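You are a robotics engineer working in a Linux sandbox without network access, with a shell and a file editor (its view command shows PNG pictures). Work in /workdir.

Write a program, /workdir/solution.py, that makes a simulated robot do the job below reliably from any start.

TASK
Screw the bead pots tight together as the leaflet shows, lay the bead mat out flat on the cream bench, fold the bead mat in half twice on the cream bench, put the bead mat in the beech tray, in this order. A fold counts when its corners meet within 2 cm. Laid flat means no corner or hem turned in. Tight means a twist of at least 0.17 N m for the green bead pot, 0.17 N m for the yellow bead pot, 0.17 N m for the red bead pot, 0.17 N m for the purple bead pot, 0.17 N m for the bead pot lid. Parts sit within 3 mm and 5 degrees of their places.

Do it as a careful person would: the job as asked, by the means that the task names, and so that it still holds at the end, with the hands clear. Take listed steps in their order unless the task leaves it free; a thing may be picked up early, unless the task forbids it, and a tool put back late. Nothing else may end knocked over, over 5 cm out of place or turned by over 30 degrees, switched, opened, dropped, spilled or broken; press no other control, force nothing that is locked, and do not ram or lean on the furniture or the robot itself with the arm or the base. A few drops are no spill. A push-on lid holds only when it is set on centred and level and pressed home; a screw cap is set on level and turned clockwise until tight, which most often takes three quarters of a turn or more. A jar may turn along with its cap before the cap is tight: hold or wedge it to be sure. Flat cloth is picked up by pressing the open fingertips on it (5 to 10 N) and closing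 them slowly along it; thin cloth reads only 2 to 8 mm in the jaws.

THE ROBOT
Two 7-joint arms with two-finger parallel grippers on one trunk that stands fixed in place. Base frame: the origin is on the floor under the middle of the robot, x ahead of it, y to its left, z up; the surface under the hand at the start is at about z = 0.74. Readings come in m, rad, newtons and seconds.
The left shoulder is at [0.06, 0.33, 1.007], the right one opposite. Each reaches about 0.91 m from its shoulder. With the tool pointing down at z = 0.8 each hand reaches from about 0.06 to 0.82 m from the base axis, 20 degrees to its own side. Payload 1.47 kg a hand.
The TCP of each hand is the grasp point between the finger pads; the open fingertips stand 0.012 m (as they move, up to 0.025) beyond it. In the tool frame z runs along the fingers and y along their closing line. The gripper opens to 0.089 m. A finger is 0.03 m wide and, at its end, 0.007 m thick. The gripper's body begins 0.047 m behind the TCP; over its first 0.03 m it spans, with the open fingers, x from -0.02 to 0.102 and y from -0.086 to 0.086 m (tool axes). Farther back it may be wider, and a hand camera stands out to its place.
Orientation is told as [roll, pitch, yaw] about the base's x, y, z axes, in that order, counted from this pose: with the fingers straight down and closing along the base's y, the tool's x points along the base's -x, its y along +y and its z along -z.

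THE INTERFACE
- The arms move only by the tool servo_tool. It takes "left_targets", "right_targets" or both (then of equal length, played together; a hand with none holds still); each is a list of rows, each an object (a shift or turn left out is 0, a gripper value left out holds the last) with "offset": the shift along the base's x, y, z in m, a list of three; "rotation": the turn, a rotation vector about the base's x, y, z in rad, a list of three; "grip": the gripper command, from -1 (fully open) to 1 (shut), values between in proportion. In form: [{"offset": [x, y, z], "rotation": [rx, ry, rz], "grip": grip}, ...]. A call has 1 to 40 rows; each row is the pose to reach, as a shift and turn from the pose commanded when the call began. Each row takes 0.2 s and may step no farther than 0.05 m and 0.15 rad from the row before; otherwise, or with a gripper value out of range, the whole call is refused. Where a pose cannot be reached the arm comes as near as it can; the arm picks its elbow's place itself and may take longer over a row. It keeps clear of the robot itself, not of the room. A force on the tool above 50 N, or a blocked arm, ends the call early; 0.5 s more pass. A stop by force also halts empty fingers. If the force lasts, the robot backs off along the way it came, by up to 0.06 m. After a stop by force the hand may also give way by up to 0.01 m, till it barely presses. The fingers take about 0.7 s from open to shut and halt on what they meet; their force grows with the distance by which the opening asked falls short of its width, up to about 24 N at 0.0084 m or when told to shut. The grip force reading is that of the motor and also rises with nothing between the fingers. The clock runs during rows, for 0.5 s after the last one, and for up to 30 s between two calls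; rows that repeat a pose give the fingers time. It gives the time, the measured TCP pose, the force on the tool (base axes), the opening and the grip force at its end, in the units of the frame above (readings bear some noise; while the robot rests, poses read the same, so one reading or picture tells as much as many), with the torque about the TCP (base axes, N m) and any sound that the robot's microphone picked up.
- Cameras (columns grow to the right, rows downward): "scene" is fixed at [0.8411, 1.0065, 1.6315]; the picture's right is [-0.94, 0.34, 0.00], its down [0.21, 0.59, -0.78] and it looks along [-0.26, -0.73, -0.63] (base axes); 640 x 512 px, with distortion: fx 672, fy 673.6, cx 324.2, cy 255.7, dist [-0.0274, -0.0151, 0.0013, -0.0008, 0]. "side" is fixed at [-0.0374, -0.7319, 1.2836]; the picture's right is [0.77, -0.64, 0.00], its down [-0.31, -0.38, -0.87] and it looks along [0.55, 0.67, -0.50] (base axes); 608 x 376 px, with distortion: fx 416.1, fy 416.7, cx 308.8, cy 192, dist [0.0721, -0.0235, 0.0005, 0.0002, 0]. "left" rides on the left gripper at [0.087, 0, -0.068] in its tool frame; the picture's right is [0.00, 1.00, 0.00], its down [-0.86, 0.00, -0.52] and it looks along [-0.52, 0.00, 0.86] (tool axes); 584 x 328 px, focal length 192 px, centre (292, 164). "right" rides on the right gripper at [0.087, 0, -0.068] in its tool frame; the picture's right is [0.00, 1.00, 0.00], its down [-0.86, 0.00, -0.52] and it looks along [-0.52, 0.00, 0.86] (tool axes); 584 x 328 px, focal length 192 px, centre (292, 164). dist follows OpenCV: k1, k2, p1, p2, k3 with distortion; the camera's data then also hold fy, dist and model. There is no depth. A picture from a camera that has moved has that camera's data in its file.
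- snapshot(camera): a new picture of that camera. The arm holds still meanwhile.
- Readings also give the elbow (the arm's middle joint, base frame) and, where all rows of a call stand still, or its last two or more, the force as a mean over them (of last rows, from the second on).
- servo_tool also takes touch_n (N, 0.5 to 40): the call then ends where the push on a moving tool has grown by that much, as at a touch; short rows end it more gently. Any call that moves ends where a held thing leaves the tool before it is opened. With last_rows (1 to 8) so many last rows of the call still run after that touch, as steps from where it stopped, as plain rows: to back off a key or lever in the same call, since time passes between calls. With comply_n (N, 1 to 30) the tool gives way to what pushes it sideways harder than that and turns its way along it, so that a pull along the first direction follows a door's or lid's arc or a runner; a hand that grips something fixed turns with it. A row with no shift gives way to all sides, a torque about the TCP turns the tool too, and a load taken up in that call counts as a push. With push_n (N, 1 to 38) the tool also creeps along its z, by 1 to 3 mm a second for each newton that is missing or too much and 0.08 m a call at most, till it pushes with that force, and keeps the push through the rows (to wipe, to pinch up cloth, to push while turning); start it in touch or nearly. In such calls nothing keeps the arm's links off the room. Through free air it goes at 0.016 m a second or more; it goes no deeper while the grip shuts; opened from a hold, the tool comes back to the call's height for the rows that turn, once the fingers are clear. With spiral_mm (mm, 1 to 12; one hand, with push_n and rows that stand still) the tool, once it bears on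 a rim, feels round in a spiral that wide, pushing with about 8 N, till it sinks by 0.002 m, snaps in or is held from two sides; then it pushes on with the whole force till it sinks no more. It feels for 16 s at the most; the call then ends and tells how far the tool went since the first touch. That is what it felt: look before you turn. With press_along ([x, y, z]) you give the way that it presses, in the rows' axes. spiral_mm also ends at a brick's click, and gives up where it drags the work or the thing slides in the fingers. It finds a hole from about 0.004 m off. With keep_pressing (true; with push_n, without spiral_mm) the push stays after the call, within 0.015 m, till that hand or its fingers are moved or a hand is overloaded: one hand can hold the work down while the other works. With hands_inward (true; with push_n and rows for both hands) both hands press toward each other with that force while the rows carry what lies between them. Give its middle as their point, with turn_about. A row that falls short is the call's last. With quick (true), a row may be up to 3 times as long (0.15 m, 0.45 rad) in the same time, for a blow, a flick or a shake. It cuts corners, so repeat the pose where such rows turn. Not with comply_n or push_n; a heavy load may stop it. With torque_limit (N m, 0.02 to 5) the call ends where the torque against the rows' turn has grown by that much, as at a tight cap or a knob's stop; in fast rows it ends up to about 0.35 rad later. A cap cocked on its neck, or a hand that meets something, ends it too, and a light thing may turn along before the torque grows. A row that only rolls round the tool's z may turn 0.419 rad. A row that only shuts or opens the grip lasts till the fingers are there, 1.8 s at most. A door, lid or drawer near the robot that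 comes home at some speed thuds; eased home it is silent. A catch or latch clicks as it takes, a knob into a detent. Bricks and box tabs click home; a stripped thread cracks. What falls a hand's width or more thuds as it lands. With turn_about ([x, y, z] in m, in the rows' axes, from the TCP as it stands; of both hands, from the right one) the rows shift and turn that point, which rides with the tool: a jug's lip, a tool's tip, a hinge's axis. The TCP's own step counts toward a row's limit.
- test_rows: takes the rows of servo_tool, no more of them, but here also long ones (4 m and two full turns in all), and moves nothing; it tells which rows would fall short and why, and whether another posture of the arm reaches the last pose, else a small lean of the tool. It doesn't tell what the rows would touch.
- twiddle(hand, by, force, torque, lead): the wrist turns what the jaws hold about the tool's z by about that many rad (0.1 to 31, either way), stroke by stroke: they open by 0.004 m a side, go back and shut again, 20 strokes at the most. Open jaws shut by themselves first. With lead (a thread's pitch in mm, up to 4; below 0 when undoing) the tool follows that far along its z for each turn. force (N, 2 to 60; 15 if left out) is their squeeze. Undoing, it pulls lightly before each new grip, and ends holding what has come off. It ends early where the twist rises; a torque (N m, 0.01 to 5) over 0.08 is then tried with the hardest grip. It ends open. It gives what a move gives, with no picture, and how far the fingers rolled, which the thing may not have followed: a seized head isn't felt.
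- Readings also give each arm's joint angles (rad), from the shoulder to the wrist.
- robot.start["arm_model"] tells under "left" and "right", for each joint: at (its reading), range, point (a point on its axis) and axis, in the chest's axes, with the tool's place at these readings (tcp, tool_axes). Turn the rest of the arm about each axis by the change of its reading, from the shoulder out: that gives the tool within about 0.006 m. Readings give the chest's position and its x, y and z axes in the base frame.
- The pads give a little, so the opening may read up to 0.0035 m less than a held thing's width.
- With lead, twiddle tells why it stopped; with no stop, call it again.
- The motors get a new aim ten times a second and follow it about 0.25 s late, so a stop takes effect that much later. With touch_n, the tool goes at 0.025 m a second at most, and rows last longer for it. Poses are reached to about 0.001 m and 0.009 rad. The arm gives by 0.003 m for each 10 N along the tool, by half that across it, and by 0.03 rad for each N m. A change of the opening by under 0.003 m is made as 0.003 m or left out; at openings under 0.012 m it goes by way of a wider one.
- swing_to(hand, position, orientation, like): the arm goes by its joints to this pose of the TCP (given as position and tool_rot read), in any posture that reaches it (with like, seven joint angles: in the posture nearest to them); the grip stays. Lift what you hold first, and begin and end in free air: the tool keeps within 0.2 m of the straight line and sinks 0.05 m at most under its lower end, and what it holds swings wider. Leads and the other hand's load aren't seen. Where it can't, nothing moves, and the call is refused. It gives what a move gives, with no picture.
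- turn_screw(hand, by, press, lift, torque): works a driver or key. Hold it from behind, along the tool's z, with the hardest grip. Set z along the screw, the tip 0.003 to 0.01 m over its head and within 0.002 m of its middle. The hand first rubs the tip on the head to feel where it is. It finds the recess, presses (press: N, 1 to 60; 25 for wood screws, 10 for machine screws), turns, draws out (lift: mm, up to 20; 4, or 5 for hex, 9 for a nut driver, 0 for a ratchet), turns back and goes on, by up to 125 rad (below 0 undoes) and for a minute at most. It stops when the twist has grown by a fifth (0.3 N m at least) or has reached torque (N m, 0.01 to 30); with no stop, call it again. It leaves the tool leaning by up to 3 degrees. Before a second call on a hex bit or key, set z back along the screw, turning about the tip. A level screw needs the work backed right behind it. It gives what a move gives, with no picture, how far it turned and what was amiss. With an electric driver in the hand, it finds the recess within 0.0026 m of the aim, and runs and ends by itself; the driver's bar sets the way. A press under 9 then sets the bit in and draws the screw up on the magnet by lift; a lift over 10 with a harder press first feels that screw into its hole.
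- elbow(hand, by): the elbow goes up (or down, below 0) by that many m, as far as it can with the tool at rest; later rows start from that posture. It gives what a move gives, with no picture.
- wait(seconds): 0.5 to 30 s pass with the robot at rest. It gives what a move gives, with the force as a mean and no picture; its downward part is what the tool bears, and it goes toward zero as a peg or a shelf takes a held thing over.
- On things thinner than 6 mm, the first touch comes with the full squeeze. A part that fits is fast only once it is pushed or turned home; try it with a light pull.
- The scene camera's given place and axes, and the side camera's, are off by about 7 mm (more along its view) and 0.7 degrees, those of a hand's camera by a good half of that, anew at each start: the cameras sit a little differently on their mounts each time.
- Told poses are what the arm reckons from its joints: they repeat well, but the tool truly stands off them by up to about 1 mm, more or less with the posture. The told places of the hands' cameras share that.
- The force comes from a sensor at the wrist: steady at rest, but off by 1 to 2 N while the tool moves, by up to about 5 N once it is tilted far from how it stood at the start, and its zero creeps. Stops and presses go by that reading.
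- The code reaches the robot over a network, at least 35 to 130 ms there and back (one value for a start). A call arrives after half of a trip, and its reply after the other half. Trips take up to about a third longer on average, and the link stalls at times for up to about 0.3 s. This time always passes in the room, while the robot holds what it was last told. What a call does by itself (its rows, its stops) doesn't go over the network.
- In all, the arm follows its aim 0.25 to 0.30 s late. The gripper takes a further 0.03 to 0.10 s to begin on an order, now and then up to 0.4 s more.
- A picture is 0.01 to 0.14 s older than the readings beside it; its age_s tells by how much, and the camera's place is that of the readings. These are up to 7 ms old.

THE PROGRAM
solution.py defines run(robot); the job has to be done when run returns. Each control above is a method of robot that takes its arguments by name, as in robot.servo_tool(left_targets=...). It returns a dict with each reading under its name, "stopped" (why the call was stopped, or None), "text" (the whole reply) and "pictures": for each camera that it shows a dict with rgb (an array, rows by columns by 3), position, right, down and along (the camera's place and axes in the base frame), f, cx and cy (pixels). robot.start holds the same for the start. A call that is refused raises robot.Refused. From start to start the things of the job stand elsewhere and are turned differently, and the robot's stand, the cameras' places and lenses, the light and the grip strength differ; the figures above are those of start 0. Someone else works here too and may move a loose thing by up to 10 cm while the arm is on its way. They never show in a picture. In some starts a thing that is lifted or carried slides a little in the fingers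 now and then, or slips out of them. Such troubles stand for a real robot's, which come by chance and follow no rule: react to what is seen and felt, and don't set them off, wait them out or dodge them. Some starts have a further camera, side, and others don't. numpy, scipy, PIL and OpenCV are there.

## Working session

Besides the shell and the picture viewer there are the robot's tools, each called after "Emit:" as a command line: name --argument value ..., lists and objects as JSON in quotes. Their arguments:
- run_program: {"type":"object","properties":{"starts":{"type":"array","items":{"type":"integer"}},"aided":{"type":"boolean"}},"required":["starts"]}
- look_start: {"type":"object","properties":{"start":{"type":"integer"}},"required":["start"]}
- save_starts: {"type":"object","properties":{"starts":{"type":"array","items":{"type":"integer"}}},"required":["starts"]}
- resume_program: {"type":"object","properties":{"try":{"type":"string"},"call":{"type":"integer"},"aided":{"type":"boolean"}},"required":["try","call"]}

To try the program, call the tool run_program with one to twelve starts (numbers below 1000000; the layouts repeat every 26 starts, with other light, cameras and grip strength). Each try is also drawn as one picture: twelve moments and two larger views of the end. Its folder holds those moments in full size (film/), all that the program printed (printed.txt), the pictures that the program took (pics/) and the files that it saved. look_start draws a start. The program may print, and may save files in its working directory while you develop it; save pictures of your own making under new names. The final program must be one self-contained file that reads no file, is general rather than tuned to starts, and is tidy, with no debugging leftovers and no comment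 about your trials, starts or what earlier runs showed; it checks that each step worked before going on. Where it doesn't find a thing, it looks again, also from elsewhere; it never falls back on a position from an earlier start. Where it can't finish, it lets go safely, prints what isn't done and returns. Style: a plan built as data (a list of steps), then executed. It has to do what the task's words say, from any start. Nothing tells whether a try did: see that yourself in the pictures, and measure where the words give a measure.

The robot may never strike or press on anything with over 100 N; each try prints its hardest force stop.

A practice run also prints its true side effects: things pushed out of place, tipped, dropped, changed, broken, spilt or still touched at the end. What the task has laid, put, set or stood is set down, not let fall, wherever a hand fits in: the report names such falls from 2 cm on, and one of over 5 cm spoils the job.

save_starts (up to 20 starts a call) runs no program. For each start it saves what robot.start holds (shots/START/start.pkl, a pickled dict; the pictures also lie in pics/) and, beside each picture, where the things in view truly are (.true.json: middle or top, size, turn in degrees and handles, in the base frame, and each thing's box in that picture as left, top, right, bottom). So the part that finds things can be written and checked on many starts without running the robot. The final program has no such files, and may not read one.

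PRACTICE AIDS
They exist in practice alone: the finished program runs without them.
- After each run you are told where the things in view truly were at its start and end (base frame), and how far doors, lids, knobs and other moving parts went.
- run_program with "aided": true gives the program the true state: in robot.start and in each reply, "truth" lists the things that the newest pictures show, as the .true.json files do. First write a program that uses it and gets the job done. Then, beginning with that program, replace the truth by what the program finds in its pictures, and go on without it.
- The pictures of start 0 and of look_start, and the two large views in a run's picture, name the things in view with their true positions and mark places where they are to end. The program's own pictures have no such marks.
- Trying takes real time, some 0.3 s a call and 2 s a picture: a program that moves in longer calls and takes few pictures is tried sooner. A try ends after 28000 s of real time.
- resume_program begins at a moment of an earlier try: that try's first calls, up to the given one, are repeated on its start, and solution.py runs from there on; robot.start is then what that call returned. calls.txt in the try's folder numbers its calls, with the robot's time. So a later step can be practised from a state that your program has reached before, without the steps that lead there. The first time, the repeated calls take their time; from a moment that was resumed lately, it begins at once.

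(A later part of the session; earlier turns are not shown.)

Emit:
run_program --starts '[22,4,12,15]' --aided true

```text
start 22: the program ran to its end; ended at 856 s after 521 calls; force stops 0; side effects: none; picture: runs/032_start22/film.png
truly, at the start (base frame, m): blue bead pot middle [0.556, -0.064, 0.756], turned 85.0 degrees; green bead pot middle [0.535, -0.203, 0.756], turned 103.0 degrees; yellow bead pot middle [0.604, 0.233, 0.756], turned -150.0 degrees; red bead pot middle [0.469, -0.09, 0.756], turned 167.0 degrees; purple bead pot middle [0.525, 0.021, 0.756], turned -99.0 degrees; bead pot lid middle [0.536, 0.145, 0.747], turned -20.0 degrees; bead mat middle [0.373, 0.22, 0.755], its own corners [[0.402, 0.361, 0.742], [0.403, 0.237, 0.742], [0.378, 0.174, 0.778], [0.469, 0.24, 0.741]], 31% lying open; cream bench top [0.537, -0.09, 0.74], turned -90.0 degrees; beech tray top [0.418, -0.386, 0.745], turned -90.0 degrees; bead pot leaflet middle [0.73, -0.076, 0.873], turned -90.0 degrees; beech tray middle [0.418, -0.386, 0.752], turned -90.0 degrees
truly, at the end (base frame, m): blue bead pot middle [0.686, 0.43, 0.756], turned 110.0 degrees; green bead pot middle [0.686, 0.43, 0.782], turned -154.0 degrees; yellow bead pot middle [0.686, 0.43, 0.808], turned -123.0 degrees; red bead pot middle [0.686, 0.43, 0.834], turned -150.0 degrees; purple bead pot middle [0.686, 0.43, 0.86], turned -70.0 degrees; bead pot lid middle [0.686, 0.43, 0.877], turned -9.0 degrees; bead mat middle [0.416, -0.399, 0.751], its own corners [[0.377, -0.295, 0.753], [0.353, -0.327, 0.75], [0.342, -0.333, 0.756], [0.359, -0.316, 0.746]], 27% lying open; cream bench top [0.537, -0.09, 0.74], turned -90.0 degrees; beech tray top [0.418, -0.386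, 0.745], turned -90.0 degrees; beech tray middle [0.418, -0.386, 0.752], turned -90.0 degrees; bead pot leaflet middle [0.73, -0.076, 0.873], turned -90.0 degrees
The job is done.

start 4: the program ran to its end; ended at 735 s after 439 calls; force stops 0; side effects: none; picture: runs/032_start4/film.png
truly, at the start (base frame, m): blue bead pot middle [0.572, 0.007, 0.756], turned 175.0 degrees; green bead pot middle [0.719, -0.16, 0.756], turned -52.0 degrees; yellow bead pot middle [0.727, -0.063, 0.756], turned -70.0 degrees; red bead pot middle [0.604, 0.11, 0.756], turned 15.0 degrees; purple bead pot middle [0.552, -0.066, 0.756], turned 10.0 degrees; bead pot lid middle [0.767, 0.317, 0.747], turned 141.0 degrees; bead mat middle [0.5, 0.252, 0.756], its own corners [[0.497, 0.38, 0.765], [0.536, 0.26, 0.755], [0.409, 0.133, 0.781], [0.587, 0.322, 0.741]], 34% lying open; cream bench top [0.687, -0.04, 0.74], turned -90.0 degrees; beech tray top [0.586, -0.394, 0.745], turned -72.0 degrees; beech tray middle [0.586, -0.394, 0.752], turned -72.0 degrees
truly, at the end (base frame, m): blue bead pot middle [0.701, 0.5, 0.756], turned 80.0 degrees; green bead pot middle [0.701, 0.5, 0.782], turned -64.0 degrees; yellow bead pot middle [0.701, 0.5, 0.808], turned -149.0 degrees; red bead pot middle [0.701, 0.5, 0.834], turned -69.0 degrees; purple bead pot middle [0.701, 0.5, 0.86], turned -58.0 degrees; bead pot lid middle [0.701, 0.5, 0.877], turned 71.0 degrees; bead mat middle [0.593, -0.411, 0.75], its own corners [[0.524, -0.333, 0.752], [0.519, -0.336, 0.75], [0.513, -0.338, 0.751], [0.519, -0.358, 0.752]], 26% lying open; cream bench top [0.687, -0.04, 0.74], turned -90.0 degrees; beech tray top [0.587, -0.397, 0.745], turned -72.0 degrees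; beech tray middle [0.587, -0.397, 0.752], turned -72.0 degrees
The job is done.

start 12: the program ran to its end; ended at 1196 s after 687 calls; force stops 0; side effects: none; picture: runs/032_start12/film.png
truly, at the start (base frame, m): blue bead pot middle [0.65, 0.034, 0.756], turned 87.0 degrees; green bead pot middle [0.614, -0.092, 0.756], turned -127.0 degrees; yellow bead pot middle [0.699, 0.273, 0.756], turned -32.0 degrees; red bead pot middle [0.618, 0.114, 0.756], turned -32.0 degrees; purple bead pot middle [0.725, 0.039, 0.756], turned -106.0 degrees; bead pot lid middle [0.855, 0.272, 0.747], turned -128.0 degrees; bead mat middle [0.482, 0.24, 0.757], its own corners [[0.438, 0.358, 0.755], [0.514, 0.264, 0.749], [0.418, 0.111, 0.78], [0.562, 0.306, 0.741]], 31% lying open; cream bench top [0.687, -0.04, 0.74], turned -90.0 degrees; beech tray top [0.659, -0.433, 0.745], turned -76.0 degrees
truly, at the end (base frame, m): blue bead pot middle [0.694, 0.517, 0.756], turned -1.0 degrees; green bead pot middle [0.694, 0.517, 0.782], turned 148.0 degrees; yellow bead pot middle [0.694, 0.517, 0.808], turned -137.0 degrees; red bead pot middle [0.694, 0.517, 0.834], turned -148.0 degrees; purple bead pot middle [0.694, 0.517, 0.86], turned 173.0 degrees; bead pot lid middle [0.694, 0.517, 0.877], turned 118.0 degrees; bead mat middle [0.654, -0.421, 0.752], its own corners [[0.611, -0.333, 0.766], [0.615, -0.332, 0.77], [0.543, -0.406, 0.755], [0.574, -0.358, 0.746]], 31% lying open; cream bench top [0.687, -0.04, 0.74], turned -90.0 degrees; beech tray top [0.659, -0.433, 0.745], turned -76.0 degrees; beech tray middle [0.659, -0.433, 0.752], turned -76.0 degrees; bead pot leaflet middle [0.88, -0.042, 0.873], turned -90.0 degrees
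The job is done.

start 15: the program ran to its end; ended at 1169 s after 695 calls; force stops 0; side effects: none; picture: runs/032_start15/film.png
truly, at the start (base frame, m): blue bead pot middle [0.542, -0.026, 0.756], turned -179.0 degrees; green bead pot middle [0.636, -0.107, 0.756], turned -73.0 degrees; yellow bead pot middle [0.798, 0.121, 0.756], turned -145.0 degrees; red bead pot middle [0.654, -0.207, 0.756], turned 9.0 degrees; purple bead pot middle [0.486, -0.163, 0.756], turned 8.0 degrees; bead pot lid middle [0.634, 0.022, 0.747], turned 30.0 degrees; bead mat middle [0.401, 0.074, 0.757], its own corners [[0.448, 0.207, 0.742], [0.446, 0.084, 0.751], [0.407, 0.013, 0.773], [0.441, 0.109, 0.794]], 26% lying open; cream bench top [0.637, -0.19, 0.74], turned -90.0 degrees; beech tray top [0.596, -0.551, 0.745], turned -111.0 degrees
truly, at the end (base frame, m): blue bead pot middle [0.721, 0.361, 0.756], turned 53.0 degrees; green bead pot middle [0.721, 0.361, 0.782], turned -113.0 degrees; yellow bead pot middle [0.721, 0.361, 0.808], turned 89.0 degrees; red bead pot middle [0.721, 0.361, 0.834], turned -81.0 degrees; purple bead pot middle [0.721, 0.361, 0.86], turned -79.0 degrees; bead pot lid middle [0.721, 0.361, 0.877], turned -57.0 degrees; bead mat middle [0.53, 0.009, 0.742], its own corners [[0.451, 0.195, 0.741], [0.416, -0.137, 0.752], [0.64, -0.175, 0.741], [0.671, 0.169, 0.741]], 90% lying open; cream bench top [0.637, -0.19, 0.74], turned -90.0 degrees; beech tray top [0.596, -0.551, 0.745], turned -111.0 degrees; bead pot leaflet middle [0.825, -0.169, 0.873], turned -89.0 degrees; beech tray middle [0.596, -0.551, 0.752], turned -111.0 degrees
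Stopped: the bead mat would not lie flat. Not done: lay the bead mat out flat; fold the bead mat once; fold the bead mat again; put the bead mat in the tray.
```

```bash
cd /workdir/dev; cat > ml.sh <<'E'
#!/bin/bash
# ml.sh run [drop] [width]: the log from the mat on
for d in /workdir/runs/$1; do echo "== $(basename $d)"; if grep -q 'STEP lay' $d/log.txt; then sed -n '/STEP lay/,$p' $d/log.txt; else tail -12 $d/log.txt; fi | grep -Ev "travel|elbow|${2:-stretch}" | sed -E "s/ +/ /g; s/ bead (pot|mat)//g; s/np.float64//g; s/d01,23,03,12,02,13 //; s/, /,/g; s/'//g; s/^\[([0-9]+) [0-9]+s\]/\1/" | cut -c1-${3:-150}; done
E
chmod +x ml.sh; ./ml.sh '032_*' 'stretch|hung|laid' 90
```

```text
== 032_start12
286 STEP lay the out flat
292 mat area 0.304 True open 0.31 top 48 [121,246,135,183,249,64] [[438,358,15],[514,264,9
292 flat? 0.304 [105. 121. 193. 131.] 43
297 pinched {left: (0.0039,0.0361)}
304 mat area 0.389 True open 0.36 top 46 [140,193,157,189,327,50] [[525,409,24],[508,272,1
304 kite 0.278 1.5708
312 pinched {left: (0.0028,0.0343)}
320 mat area 0.549 True open 0.54 top 29 [246,312,119,197,428,127] [[543,-39,5],[479,198,1
320 kite 0.3967 1.6033
324 pinched {right: (0.0032,0.0333)}
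339 mat area 0.575 True open 0.58 top 24 [334,341,239,228,433,138] [[455,-184,24],[628,101
343 pinched {right: (0.0023,0.0329)}
361 mat area 0.524 True open 0.53 top 18 [240,347,238,226,441,137] [[466,-204,1],[652,-52,
361 flat? 0.524 [-81. 23. 73. 179.] 14
361 hem 1.6294
366 pinched {left: (0.0032,0.0336),right: (0.0023,0.032)}
383 mat area 0.551 True open 0.56 top 22 [254,345,239,202,434,155] [[455,-186,1],[658,-33,
383 flat? 0.551 [-62. 14. 8. 228.] 16
388 pinched {left: (0.0071,0.0317)}
395 mat area 0.432 True open 0.43 top 31 [284,299,220,144,420,164] [[433,-19,3],[530,248,1
395 kite 0.3865 1.0959
399 pinched {right: (0.0113,0.0331)}
413 mat area 0.563 True open 0.56 top 32 [308,332,253,185,438,147] [[461,-198,3],[559,94,2
417 pinched {right: (0.0012,0.0323)}
438 mat area 0.538 True open 0.55 top 20 [244,345,253,216,434,148] [[448,-175,1],[643,-29,
438 flat? 0.538 [-49. 2. 4. 217.] 10
438 hem 1.1077
443 pinched {left: (0.0023,0.0339),right: (0.0021,0.0319)}
460 mat area 0.573 True open 0.58 top 27 [253,343,254,189,402,160] [[452,-159,1],[668,-27,
460 flat? 0.573 [-39. 1. 12. 219.] 30
465 pinched {left: (0.0032,0.0336)}
472 mat area 0.351 True open 0.34 top 40 [173,302,85,155,323,148] [[499,54,1],[542,222,1],
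472 kite 0.3178 1.6414
480 pinched {left: (0.0108,0.0352)}
487 mat area 0.382 False open 0.39 top 37 [340,277,55,98,301,303] [[610,475,5],[440,180,8]
487 kite 0.3115 1.5456
495 pinched {left: (0.0048,0.0356)}
503 mat area 0.428 True open 0.41 top 37 [330,238,64,127,218,334] [[494,59,4],[516,388,12]
503 kite 0.3107 1.5708
512 mat area 0.418 True open 0.43 top 36 [338,238,64,135,218,341] [[494,58,5],[515,395,2],
512 flat? 0.418 [140. 106. 13. 99.] 28
512 hem 0.8938
517 pinched {left: (0.0039,0.0393),right: (0.0028,0.0336)}
533 mat area 0.469 True open 0.46 top 34 [335,313,50,105,282,354] [[573,-141,5],[670,180,1
533 flat? 0.469 [ 68. 119. 27. 108.] 23
538 pinched {left: (0.006,0.0338)}
545 mat area 0.468 True open 0.42 top 38 [313,229,69,123,191,344] [[510,74,2],[528,386,1],
545 kite 0.3171 1.9513
553 pinched {left: (0.0021,0.0343)}
560 mat area 0.276 False open 0.36 top 37 [196,249,17,58,247,199] [[570,473,8],[542,279,1]
560 kite 0.2916 1.4402
568 pinched {left: (0.0032,0.0332)}
576 mat area 0.378 True open 0.37 top 38 [126,316,186,149,274,215] [[608,126,4],[570,246,1
576 kite 0.3213 2.161
585 mat area 0.403 True open 0.41 top 33 [128,291,185,143,269,213] [[608,128,4],[570,250,1
585 flat? 0.403 [ 51. 102. 48. 190.] 40
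585 hem 1.5279
590 pinched {left: (0.0044,0.0347),right: (0.0023,0.0338)}
606 mat area 0.876 True open 0.85 top 28 [349,319,250,218,418,397] [[671,-177,3],[652,171,
606 flat? 0.876 [32. 3. 10. 36.] 15
616 mat area 0.933 True open 0.92 top 22 [348,348,251,225,435,407] [[662,-170,3],[658,178,
616 flat? 0.933 [ 3. 1. 8. 26.] 20
626 mat area 0.985 True open 0.96 top 10 [353,348,254,249,438,425] [[676,-152,3],[665,201,
626 flat? 0.985 [ 4. -2. 2. 4.] 7
626 STEP fold the once
631 mat area 0.983 True open 0.96 top 10 [353,348,254,249,438,425] [[676,-152,3],[665,201,
636 pinched {left: (0.0023,0.0337),right: (0.0023,0.0339)}
646 mat area 0.53 True open 0.53 top 23 [354,353,29,17,364,344] [[581,-187,1],[558,166,3],
646 folded? [9.2 9.9] 0.53 9
646 STEP fold the again
651 mat area 0.527 True open 0.53 top 23 [354,353,29,17,364,344] [[581,-187,1],[558,166,3]
656 pinched {left: (0.0023,0.0316)}
666 mat area 0.28 True open 0.27 top 38 [7,13,43,49,50,44] [[597,91,1],[597,91,8],[557,63,
666 folded? [19. 15.] 0.28 27
666 STEP put the in the tray
671 mat area 0.277 True open 0.27 top 38 [7,13,43,49,50,44] [[597,91,1],[597,91,8],[557,63
676 pinched {right: (0.0021,0.0376)}
677 ! servo_tool None [right hand out of reach,approached as far as the arm can: row 28 (r
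679 ! servo_tool None [right hand out of reach,approached as far as the arm can: row 3 (ro
682 mat area 0.302 False open 0.31 top 41 [6,58,49,104,100,54] [[611,-333,26],[615,-332,30
685 mat area 0.3 True open 0.31 top 41 [6,58,49,104,100,54] [[611,-333,26],[615,-332,30],[
685 in tray -0.0044
685 folded? [12.2 53.4] 0.3 34
687 END B[694,517,16]/0 26:211 26:285 26:11 26:39 17:55 top[0,0]/0 cpu 23.5144
== 032_start15
295 STEP lay the out flat
301 mat area 0.252 True open 0.26 top 54 [123,104,111,84,201,50] [[448,207,2],[446,84,11],
301 flat? 0.252 [136. 167. 138. 160.] 28
306 pinched {left: (0.0029,0.0347)}
313 mat area 0.386 True open 0.39 top 31 [239,146,191,82,319,69] [[476,379,22],[502,142,1]
313 kite 0.3316 1.7372
321 pinched {left: (0.0047,0.0375)}
328 mat area 0.363 True open 0.35 top 60 [126,161,145,175,288,95] [[466,51,8],[512,168,1],
328 kite 0.297 1.7027
337 pinched {left: (0.0031,0.0333)}
345 mat area 0.432 True open 0.43 top 30 [179,132,233,158,328,61] [[474,380,17],[447,204,1
345 kite 0.3402 2.0379
354 mat area 0.467 True open 0.47 top 27 [177,137,227,158,327,56] [[476,379,1],[447,204,1]
354 flat? 0.467 [ 94. 169. 9. 123.] 43
354 hem 2.4975
360 pinched {left: (0.0031,0.0335)}
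367 mat area 0.433 True open 0.41 top 35 [306,120,240,119,290,67] [[475,382,8],[412,83,1],
367 kite 0.3142 2.0647
375 pinched {left: (0.0023,0.0352)}
383 mat area 0.378 True open 0.37 top 40 [222,234,144,149,90,352] [[449,145,3],[492,362,20
383 kite 0.3369 1.6552
392 pinched {left: (0.0021,0.0335)}
399 mat area 0.472 True open 0.45 top 35 [230,192,144,188,70,371] [[528,285,1],[507,57,18]
399 kite 0.374 2.2272
403 pinched {right: (0.0,0.0315)}
407 pinched {right: (0.0023,0.0302)}
420 mat area 0.574 False open 0.55 top 41 [308,283,200,222,114,377] [[584,64,6],[403,-185,
424 pinched {right: (0.0023,0.0333)}
441 mat area 0.92 True open 0.89 top 24 [326,313,194,232,394,372] [[462,151,1],[425,-172,2
441 flat? 0.92 [11. 20. 26. 43.] 26
451 mat area 0.976 True open 0.96 top 24 [336,320,248,234,435,376] [[430,144,1],[429,-191,
451 flat? 0.976 [ 4. 23. 18. 10.] 18
461 mat area 0.994 True open 0.98 top 16 [340,351,252,237,437,409] [[415,118,1],[420,-222,
461 flat? 0.994 [ 2. 12. 6. 2.] 10
471 mat area 0.987 True open 0.97 top 16 [333,354,254,235,437,405] [[425,105,1],[425,-228,
471 flat? 0.987 [ 8. 13. 3. 1.] 11
481 mat area 1.005 True open 1.0 top 13 [342,351,254,237,436,413] [[412,88,1],[418,-254,13
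481 flat? 1.005 [-2. 12. 6. 2.] 12
481 hem 0.3066
486 pinched {left: (0.0021,0.0322),right: (0.0023,0.0325)}
500 mat area 0.991 True open 0.97 top 15 [335,349,246,230,434,398] [[420,184,1],[422,-151,
500 flat? 0.991 [ 2. 22. 7. 7.] 15
510 mat area 0.999 True open 0.98 top 15 [335,350,252,231,435,402] [[431,163,1],[427,-172,
510 flat? 0.999 [ 2. 19. 7. 3.] 15
520 mat area 1.0 True open 0.98 top 12 [340,351,254,235,436,410] [[423,156,1],[417,-184,12
520 flat? 1.0 [-0. 13. 7. 1.] 10
530 mat area 0.99 True open 0.98 top 12 [334,352,254,234,435,405] [[438,137,1],[423,-196,1
530 flat? 0.99 [ 5. 14. 8. 2.] 11
540 mat area 0.996 True open 0.98 top 12 [340,346,254,237,435,407] [[437,146,1],[418,-193,
540 flat? 0.996 [ 1. 13. 10. -0.] 10
540 hem 0.4654
545 pinched {left: (0.0021,0.0322),right: (0.0023,0.0325)}
559 mat area 0.915 True open 0.9 top 15 [332,351,209,224,412,397] [[449,181,2],[424,-150,1
559 flat? 0.915 [ 4. 24. 6. 28.] 9
569 mat area 0.923 True open 0.91 top 14 [332,353,218,229,418,399] [[458,161,1],[425,-169,
569 flat? 0.923 [ 7. 19. 3. 23.] 6
579 mat area 0.927 True open 0.91 top 13 [336,351,215,237,410,411] [[451,146,2],[411,-187,
579 flat? 0.927 [ 1. 16. 3. 26.] 9
589 mat area 0.919 True open 0.91 top 12 [327,350,221,233,413,402] [[460,127,1],[421,-198,
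589 flat? 0.919 [10. 17. 5. 21.] 7
599 mat area 0.93 True open 0.91 top 13 [337,346,221,238,412,411] [[457,131,1],[412,-203,1
599 flat? 0.93 [ 2. 13. 11. 19.] 9
599 hem 0.2606
604 pinched {left: (0.0021,0.0329),right: (0.0023,0.0327)}
619 mat area 0.908 True open 0.88 top 16 [328,351,205,226,409,394] [[452,173,3],[428,-154,
619 flat? 0.908 [ 8. 22. 6. 30.] 8
629 mat area 0.92 True open 0.91 top 14 [332,350,221,227,417,398] [[439,203,1],[413,-128,1
629 flat? 0.92 [ 5. 19. 5. 17.] 7
639 mat area 0.914 True open 0.9 top 13 [328,351,220,229,415,398] [[455,188,1],[416,-137,1
639 flat? 0.914 [ 8. 19. 7. 21.] 6
649 mat area 0.91 True open 0.89 top 14 [332,345,221,228,415,397] [[452,217,1],[406,-112,1
649 flat? 0.91 [ 3. 20. 9. 19.] 6
659 mat area 0.929 True open 0.92 top 12 [328,355,223,231,420,399] [[463,205,1],[408,-118,
659 flat? 0.929 [10. 17. 0. 17.] 6
659 hem 0.3297
664 pinched {left: (0.0021,0.0335),right: (0.0023,0.0339)}
678 mat area 0.924 True open 0.91 top 14 [330,347,209,226,415,389] [[447,181,1],[426,-148,
678 flat? 0.924 [ 6. 23. 8. 29.] 8
688 mat area 0.924 True open 0.91 top 14 [329,351,217,226,414,396] [[456,163,1],[429,-165,
688 flat? 0.924 [ 7. 19. 5. 23.] 8
695 END B[721,361,16]/0 26:166 26:158 26:170 26:358 17:338 top[0,0]/0 cpu 25.1962
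== 032_start22
309 STEP lay the out flat
315 mat area 0.299 True open 0.31 top 46 [124,118,138,77,192,66] [[402,361,2],[403,237,2],
315 flat? 0.299 [142. 144. 146. 154.] 33
320 pinched {left: (0.0032,0.037)}
327 mat area 0.404 True open 0.4 top 31 [181,221,165,198,341,23] [[374,363,29],[336,188,1]
327 kite 0.3441 1.1946
336 pinched {left: (0.0028,0.0341)}
343 mat area 0.394 True open 0.37 top 40 [193,285,48,221,291,154] [[328,79,13],[492,181,9]
343 kite 0.2875 2.2669
353 pinched {left: (0.0037,0.0396)}
361 mat area 0.382 True open 0.37 top 38 [85,308,61,252,263,142] [[340,314,3],[272,263,2],
361 kite 0.2934 1.4697
369 mat area 0.387 True open 0.39 top 38 [86,315,62,250,264,139] [[325,311,2],[263,252,1],
369 flat? 0.387 [107. 220. 43. 86.] 39
369 hem 1.7775
374 pinched {left: (0.0032,0.0361)}
381 mat area 0.344 True open 0.34 top 33 [278,292,117,153,389,165] [[288,-9,15],[430,230,3
381 kite 0.3778 1.0165
385 pinched {right: (0.0129,0.034)}
400 mat area 0.555 True open 0.55 top 33 [346,306,195,226,414,159] [[298,-193,14],[489,95,
400 setback no corner of the lies free
410 mat area 0.557 True open 0.57 top 30 [347,307,199,230,408,158] [[296,-186,14],[486,104
410 flat? 0.557 [-60. 90. 154. 24.] 19
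410 hem 1.0134
416 pinched {left: (0.0023,0.0346),right: (0.0023,0.0372)}
432 mat area 0.941 True open 0.93 top 18 [351,346,226,244,431,410] [[554,-172,1],[557,179,
432 flat? 0.941 [ 8. 28. 6. 8.] 11
442 mat area 0.973 True open 0.97 top 13 [351,352,238,252,435,422] [[562,-173,5],[552,178,
442 flat? 0.973 [ 1. 12. 4. 4.] 12
452 mat area 0.945 True open 0.94 top 12 [346,346,241,253,435,414] [[573,-186,11],[563,160
452 flat? 0.945 [ 7. 12. 6. 2.] 8
462 mat area 0.986 True open 0.98 top 11 [345,350,251,254,435,424] [[580,-186,5],[554,158,
462 flat? 0.986 [ 3. 2. 7. -0.] 5
462 STEP fold the once
467 mat area 0.986 True open 0.98 top 11 [345,350,251,254,435,424] [[580,-186,5],[554,158,
472 pinched {left: (0.0023,0.036),right: (0.0023,0.0339)}
482 mat area 0.509 True open 0.51 top 17 [353,346,14,10,354,345] [[386,-177,5],[387,176,1]
482 folded? [4. 3.] 0.509 6
482 STEP fold the again
487 mat area 0.508 True open 0.51 top 17 [353,346,14,10,354,345] [[386,-177,5],[387,176,1]
492 pinched {left: (0.0032,0.0339)}
502 mat area 0.266 True open 0.27 top 27 [38,38,48,14,49,30] [[388,90,5],[361,64,3],[349,6
502 folded? [27. 13.] 0.266 32
502 STEP put the in the tray
507 mat area 0.262 True open 0.27 top 27 [38,38,48,14,49,30] [[388,90,5],[361,64,3],[349,6
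513 pinched {right: (0.0039,0.0364)}
519 mat area 0.264 True open 0.27 top 34 [40,26,29,14,52,13] [[377,-295,13],[353,-327,10],
519 in tray -0.011
519 folded? [25. 15.] 0.264 33
521 END B[686,430,16]/0 26:264 26:329 26:27 26:280 17:299 top[0,0]/0 cpu 17.7102
== 032_start4
275 STEP lay the out flat
279 mat area 0.369 True open 0.34 top 48 [127,263,110,181,263,81] [[497,380,25],[536,260,1
279 flat? 0.369 [ 66. 104. 159. 139.] 35
283 pinched {left: (0.0028,0.035)}
290 mat area 0.388 True open 0.39 top 39 [265,245,151,159,389,117] [[524,383,33],[579,126,
290 kite 0.3605 1.6062
298 pinched {left: (0.0032,0.0338)}
299 ! servo_tool None [left hand out of reach,approached as far as the arm can: row 22 (ro
305 mat area 0.403 False open 0.41 top 35 [158,240,100,178,335,66] [[408,123,1],[460,270,2
305 kite 0.3344 1.5708
313 pinched {left: (0.0028,0.0344)}
321 mat area 0.365 True open 0.37 top 45 [293,194,250,145,412,156] [[524,393,23],[577,106,
321 kite 0.3752 1.605
325 pinched {right: (0.0028,0.0329)}
340 mat area 0.449 True open 0.45 top 26 [336,206,240,235,422,127] [[451,242,23],[630,-41,
344 pinched {right: (0.002,0.0321)}
360 mat area 0.939 True open 0.92 top 17 [346,356,219,236,427,409] [[692,166,5],[705,-180,
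360 flat? 0.939 [-0. 19. 10. 30.] 15
364 ! servo_tool None [left hand out of reach,approached as far as the arm can: row 8 (row
370 mat area 0.966 True open 0.94 top 16 [354,356,229,244,435,418] [[701,169,4],[713,-185,
370 flat? 0.966 [-2. 11. -0. 24.] 12
380 mat area 1.001 True open 0.98 top 11 [355,353,247,253,440,427] [[713,170,5],[710,-185,
380 flat? 1.001 [-0. 2. -0. 6.] 6
380 STEP fold the once
385 mat area 0.999 True open 0.98 top 11 [355,353,247,253,440,427] [[713,170,5],[710,-185,
390 pinched {left: (0.0024,0.0336),right: (0.0024,0.0317)}
400 mat area 0.527 True open 0.51 top 15 [357,352,12,6,362,347] [[539,179,1],[539,-178,1],
400 folded? [8. 7.] 0.527 8
400 STEP fold the again
405 mat area 0.525 True open 0.51 top 15 [357,352,12,6,362,347] [[539,179,1],[539,-178,1],
410 pinched {left: (0.004,0.0314)}
420 mat area 0.265 True open 0.27 top 32 [5,7,25,20,21,24] [[535,82,5],[536,79,1],[523,65,
420 folded? [13. 3.] 0.265 11
420 STEP put the in the tray
425 mat area 0.265 True open 0.27 top 32 [5,7,25,20,21,24] [[535,82,5],[536,79,1],[523,65,
431 pinched {right: (0.0036,0.0343)}
437 mat area 0.25 True open 0.26 top 32 [6,21,25,6,12,22] [[524,-333,12],[519,-336,10],[51
437 in tray -0.0091
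437 folded? [5.2 3.6] 0.25 6
439 END B[701,500,16]/0 26:144 26:85 26:280 26:349 17:231 top[0,0]/0 cpu 14.8569
```

```bash
cd /workdir/dev; wc -l src/*.py devlog.py; ls /workdir | head -30; ls /workdir/tries 2>/dev/null | tail -8
```

```text
   73 src/00_head.py
  215 src/10_motion.py
  141 src/20_view.py
  245 src/30_find.py
   89 src/35_shape.py
  124 src/40_scene.py
  193 src/50_worker.py
  350 src/60_pots.py
  220 src/70_cloth.py
  204 src/80_mat.py
   31 src/90_plan.py
   73 devlog.py
 1958 total
dev
pics
runs
shots
solution.py
start0
view
```

```bash
cd /workdir/dev; cat src/00_head.py src/10_motion.py
```

```text
"""Screw the bead pots into a tower, lay the bead mat flat, fold it twice, put it in the tray."""
import itertools
import math
from dataclasses import dataclass, replace

import cv2
import numpy as np
from scipy import ndimage, optimize
from scipy.spatial.transform import Rotation

BENCH_Z = 0.74
SIDES = ("left", "right")
SHOULDER = {"left": np.array([0.06, 0.33, 1.007]), "right": np.array([0.06, -0.33, 1.007])}
OUTWARD = {"left": 1.0, "right": -1.0}
FULL_OPENING = 0.0888

BENCH_SIZE = np.array([0.60, 1.22])
LEAFLET_WIDTH, LEAFLET_DEPTH, LEAFLET_HEIGHT = 0.42, 0.195, 0.265
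TRAY_SIZE, TRAY_HEIGHT, TRAY_FLOOR, TRAY_HUE = np.array([0.26, 0.23]), 0.025, 0.005, 58
MAT_LONG, MAT_SHORT, MAT_HUE = 0.35, 0.25, -105
POT_RADIUS, BEAD_RADIUS, BEAD_HEIGHT, POT_PITCH = 0.025, 0.021, 0.025, 0.026


@dataclass(frozen=True)
class Part:
    """A pot or the lid; hue and strength are those of its colour against the cream bench."""
    name: str
    hue: float
    strength: float
    height: float = 0.031


BLUE = Part("blue bead pot", -110, 0.60)
LID = Part("bead pot lid", -103, 0.14, 0.013)
TOWER = (BLUE, Part("green bead pot", 178, 0.38), Part("yellow bead pot", 80, 0.55),
         Part("red bead pot", 20, 0.52), Part("purple bead pot", -64, 0.48), LID)


class Trouble(Exception):
    """A step could not be finished."""


class Setback(Trouble):
    """The mat slipped or came to lie badly, so that some of the work has to be done again."""


def unit(v):
    v = np.asarray(v, float)
    return v / max(np.linalg.norm(v), 1e-9)


def dist(a, b):
    return float(np.linalg.norm(np.asarray(a, float) - np.asarray(b, float)))


def heading(v):
    return math.atan2(v[1], v[0])


def toward(angle):
    return np.array([math.cos(angle), math.sin(angle)])


def wrap(angle):
    return (angle + math.pi) % math.tau - math.pi


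def above(xy, height):
    """The point (or points) at a height over the bench."""
    xy = np.asarray(xy, float)[..., :2]
    return np.concatenate([xy, np.broadcast_to(BENCH_Z + np.asarray(height), xy.shape[:-1])[..., None]], -1)


# ---------------------------------------------------------------- moving the arms

TOOL_DOWN = np.diag([-1.0, 1.0, -1.0])
REACH_MARGIN = 0.012
USUAL_POSTURE = {"left": [1.3, -0.45, -0.9, 2.2, -0.4, 1.2, -2.55], "right": [1.2, -0.25, -0.7, 2.2, -0.2, 1.2, -2.55]}


@dataclass(frozen=True)
class Pose:
    """A place of the TCP. Yaw is not wrapped; a positive pitch raises the hand's camera."""
    at: np.ndarray
    yaw: float
    pitch: float = 0.0
    width: float = None
    roll: float = 0.0

    @property
    def angles(self):
        return np.array([self.roll, self.pitch, self.yaw])

    @property
    def axes(self):
        return Rotation.from_euler("xyz", self.angles).as_matrix() @ TOOL_DOWN

    @property
    def height(self):
        return float(self.at[2] - BENCH_Z)

    def raised(self, by, **changes):
        return replace(self, at=self.at + (0.0, 0.0, by), **changes)

    def over(self, xy, height=None, **changes):
        return replace(self, at=above(xy, self.height if height is None else height), **changes)

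    def steps_to(self, goal, step, turn):
        return max(1, math.ceil(dist(self.at, goal.at) / step), math.ceil(dist(self.angles, goal.angles) / turn))

    def blend(self, goal, count):
        """Evenly spaced poses on the way to the goal, which is the last of them."""
        shares = np.arange(1, count + 1)[:, None] / count
        return [Pose(at, yaw, pitch, goal.width, roll) for at, (roll, pitch, yaw) in
                zip(self.at + shares * (goal.at - self.at), self.angles + shares * (goal.angles - self.angles))]


def tip_length(width):
    """How far the fingertips stand beyond the TCP at an opening."""
    return math.sqrt(0.055 ** 2 - (0.0355 - (FULL_OPENING - width) / 2) ** 2) - 0.030


def grip_value(width):
    return float(np.clip(1 - 2 * width / FULL_OPENING, -1, 1))


def spare_reach(side, at, along=(0.0, 0.0, -1.0)):
    """How much the arm could still stretch with the TCP at a point (or points) and the fingers along a line."""
    along = np.asarray(along)
    out = at - 0.247 * along - SHOULDER[side]
    across = out - (out * along).sum(-1, keepdims=True) * along
    across /= np.maximum(np.linalg.norm(across, axis=-1, keepdims=True), 1e-6)
    return 0.645 - np.linalg.norm(out - 0.076 * across, axis=-1)


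def reaches(side, *poses):
    return all(spare_reach(side, pose.at, pose.axes[:, 2]) > REACH_MARGIN for pose in poses)


def leaned(side, pose):
    """An upright pose, with the fingers leaning away from the shoulder as far as the reach demands."""
    ahead = toward(bearing(side, pose.at) - pose.yaw)
    for lean in np.sin(np.arange(0.0, 1.1, 0.05)):
        roll = math.asin(lean * ahead[1])
        leaning = replace(pose, roll=roll, pitch=-math.asin(lean * ahead[0] / math.cos(roll)))
        if reaches(side, leaning):
            break
    return leaning


def bearing(side, xy):
    return heading(np.asarray(xy)[:2] - SHOULDER[side][:2])


def yaw_range(side, xy):
    """The yaws that the wrist takes with ease over a place, lowest first."""
    ahead = bearing(side, xy)
    ends = ahead + OUTWARD[side] * np.array([0.0, 5.5])
    return float(ends.min()), float(ends.max())


def yaws_like(side, xy, yaw, period=math.tau):
    low, high = yaw_range(side, xy)
    first = low + (yaw - low) % period
    return [float(y) for y in np.arange(first, high + 1e-9, period)]


class Arms:
    """The robot's controls in terms of absolute poses."""

    def __init__(self, robot):
        self.robot = robot
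        self.now = robot.start

    def call(self, control, **arguments):
        """Runs a control; returns why it ended early, if it did."""
        self.now = getattr(self.robot, control)(**arguments)
        return self.now["stopped"] or ("out of reach" if "out of reach" in self.now["text"] else None)

    def read(self, side, name):
        return np.array(self.now[f"{side}_{name}"], float)

    def at(self, side):
        return self.read(side, "position")

    def opening(self, side):
        return float(self.read(side, "opening"))

    def axes(self, side):
        return Rotation.from_euler("xyz", self.read(side, "tool_rot")).as_matrix() @ TOOL_DOWN

    def pose(self, side):
        roll, pitch, yaw = self.read(side, "tool_rot")
        rough = OUTWARD[side] * (self.read(side, "joint angles")[6] + math.pi)
        return Pose(self.at(side), rough + wrap(yaw - rough), pitch, None, roll)

    def sampled(self, paths, step):
        """The paths of one or both hands, cut into rows of equal count."""
        last = {side: self.pose(side) for side in paths}
        rows = {side: [] for side in paths}
        for leg in zip(*paths.values()):
            goals = dict(zip(paths, leg))
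            count = max(last[side].steps_to(goal, step, 0.135) for side, goal in goals.items())
            for side, goal in goals.items():
                rows[side] += last[side].blend(goal, count)
            last = goals
        return rows

    def follow(self, paths, step=0.04, settle=0, **options):
        """Moves through lists of poses, {side: [pose, ...]}; returns why it stopped early, if so."""
        rows = {side: poses + poses[-1:] * settle for side, poses in self.sampled(paths, step).items()}
        origin = {side: (self.at(side), self.axes(side)) for side in rows}
        while any(rows.values()):
            count = min(self.rows_in_call(poses, origin[side][1]) for side, poses in rows.items())
            targets = {f"{side}_targets": [self.row(pose, *origin[side]) for pose in poses[:count]]
                       for side, poses in rows.items()}
            stopped = self.call("servo_tool", **targets, **options)
            if stopped:
                return stopped
            origin = {side: (poses[count - 1].at, poses[count - 1].axes) for side, poses in rows.items()}
            rows = {side: poses[count:] for side, poses in rows.items()}
        return None

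    @staticmethod
    def rows_in_call(poses, axes):
        turns = [Rotation.from_matrix(pose.axes @ axes.T).magnitude() for pose in poses[:40]]
        return next((i for i, turn in enumerate(turns) if turn > 2.95), len(turns))

    @staticmethod
    def row(pose, at, axes):
        row = {"offset": (pose.at - at).tolist(),
               "rotation": Rotation.from_matrix(pose.axes @ axes.T).as_rotvec().tolist()}
        if pose.width is not None:
            row["grip"] = grip_value(pose.width)
        return row

    def go(self, side, *poses, **options):
        return self.follow({side: list(poses)}, **options)

    def go_exactly(self, side, pose, step=0.02):
        stopped = self.go(side, pose, step=step, settle=1)
        if not stopped and dist(self.at(side), pose.at) > 0.0005:
            stopped = self.go(side, pose, settle=1)
        return stopped

    def rows(self, side, rows, **options):
        return self.call("servo_tool", **{f"{side}_targets": rows}, **options)

    def grip(self, side, width):
        self.rows(side, [{"grip": grip_value(width)}])
        return self.opening(side)

    def roll(self, angles, step=0.4, settle=0, **options):
        """Turns upright tools on the spot, {side: angle}, anticlockwise from above if positive."""
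        count = max(1, math.ceil(max(map(abs, angles.values())) / step))
        shares = np.minimum(np.arange(1, count + settle + 1) / count, 1)
        return self.call("servo_tool", **{f"{side}_targets": [{"rotation": [0, 0, angle * share]} for share in shares]
                                          for side, angle in angles.items()}, **options)

    def weigh(self, side):
        """The downward pull on a hand at rest."""
        self.rows(side, [{}] * 4)
        return -float(self.read(side, "ft_force")[2])

    def awkward(self, side):
        """Whether the arm stands mirrored or with its elbow locked straight."""
        joints = self.read(side, "joint angles")
        return joints[3] < 0.25 or abs(wrap(joints[0] - USUAL_POSTURE[side][0])) > 1.9

    def raise_elbow(self, side):
        """Lifts the elbow if it has sagged to one side of the line from the shoulder to the hand."""
        ahead = toward(bearing(side, self.at(side) - 0.247 * self.axes(side)[:, 2]))
        elbow = self.read(side, "elbow") - SHOULDER[side]
        if abs(ahead[0] * elbow[1] - ahead[1] * elbow[0]) > 0.14:
            note("   elbow", side, self.read(side, "elbow"), self.read(side, "joint angles"))  # dev
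            self.call("elbow", hand=side, by=max(0.28 - elbow[2], 0.02))
            note("   elbow", side, self.read(side, "elbow"), self.read(side, "joint angles"))  # dev

    def resettle(self, side, at):
        self.call("swing_to", hand=side, position=list(at), orientation=[0.0, 0.0, 0.0], like=USUAL_POSTURE[side])

    def ease(self, side):
        """Takes a push back, so that the arm no longer springs."""
        for _ in range(3):
            if self.read(side, "ft_force")[2] > 2.5:
                self.rows(side, [{}] * 3, push_n=1)
```

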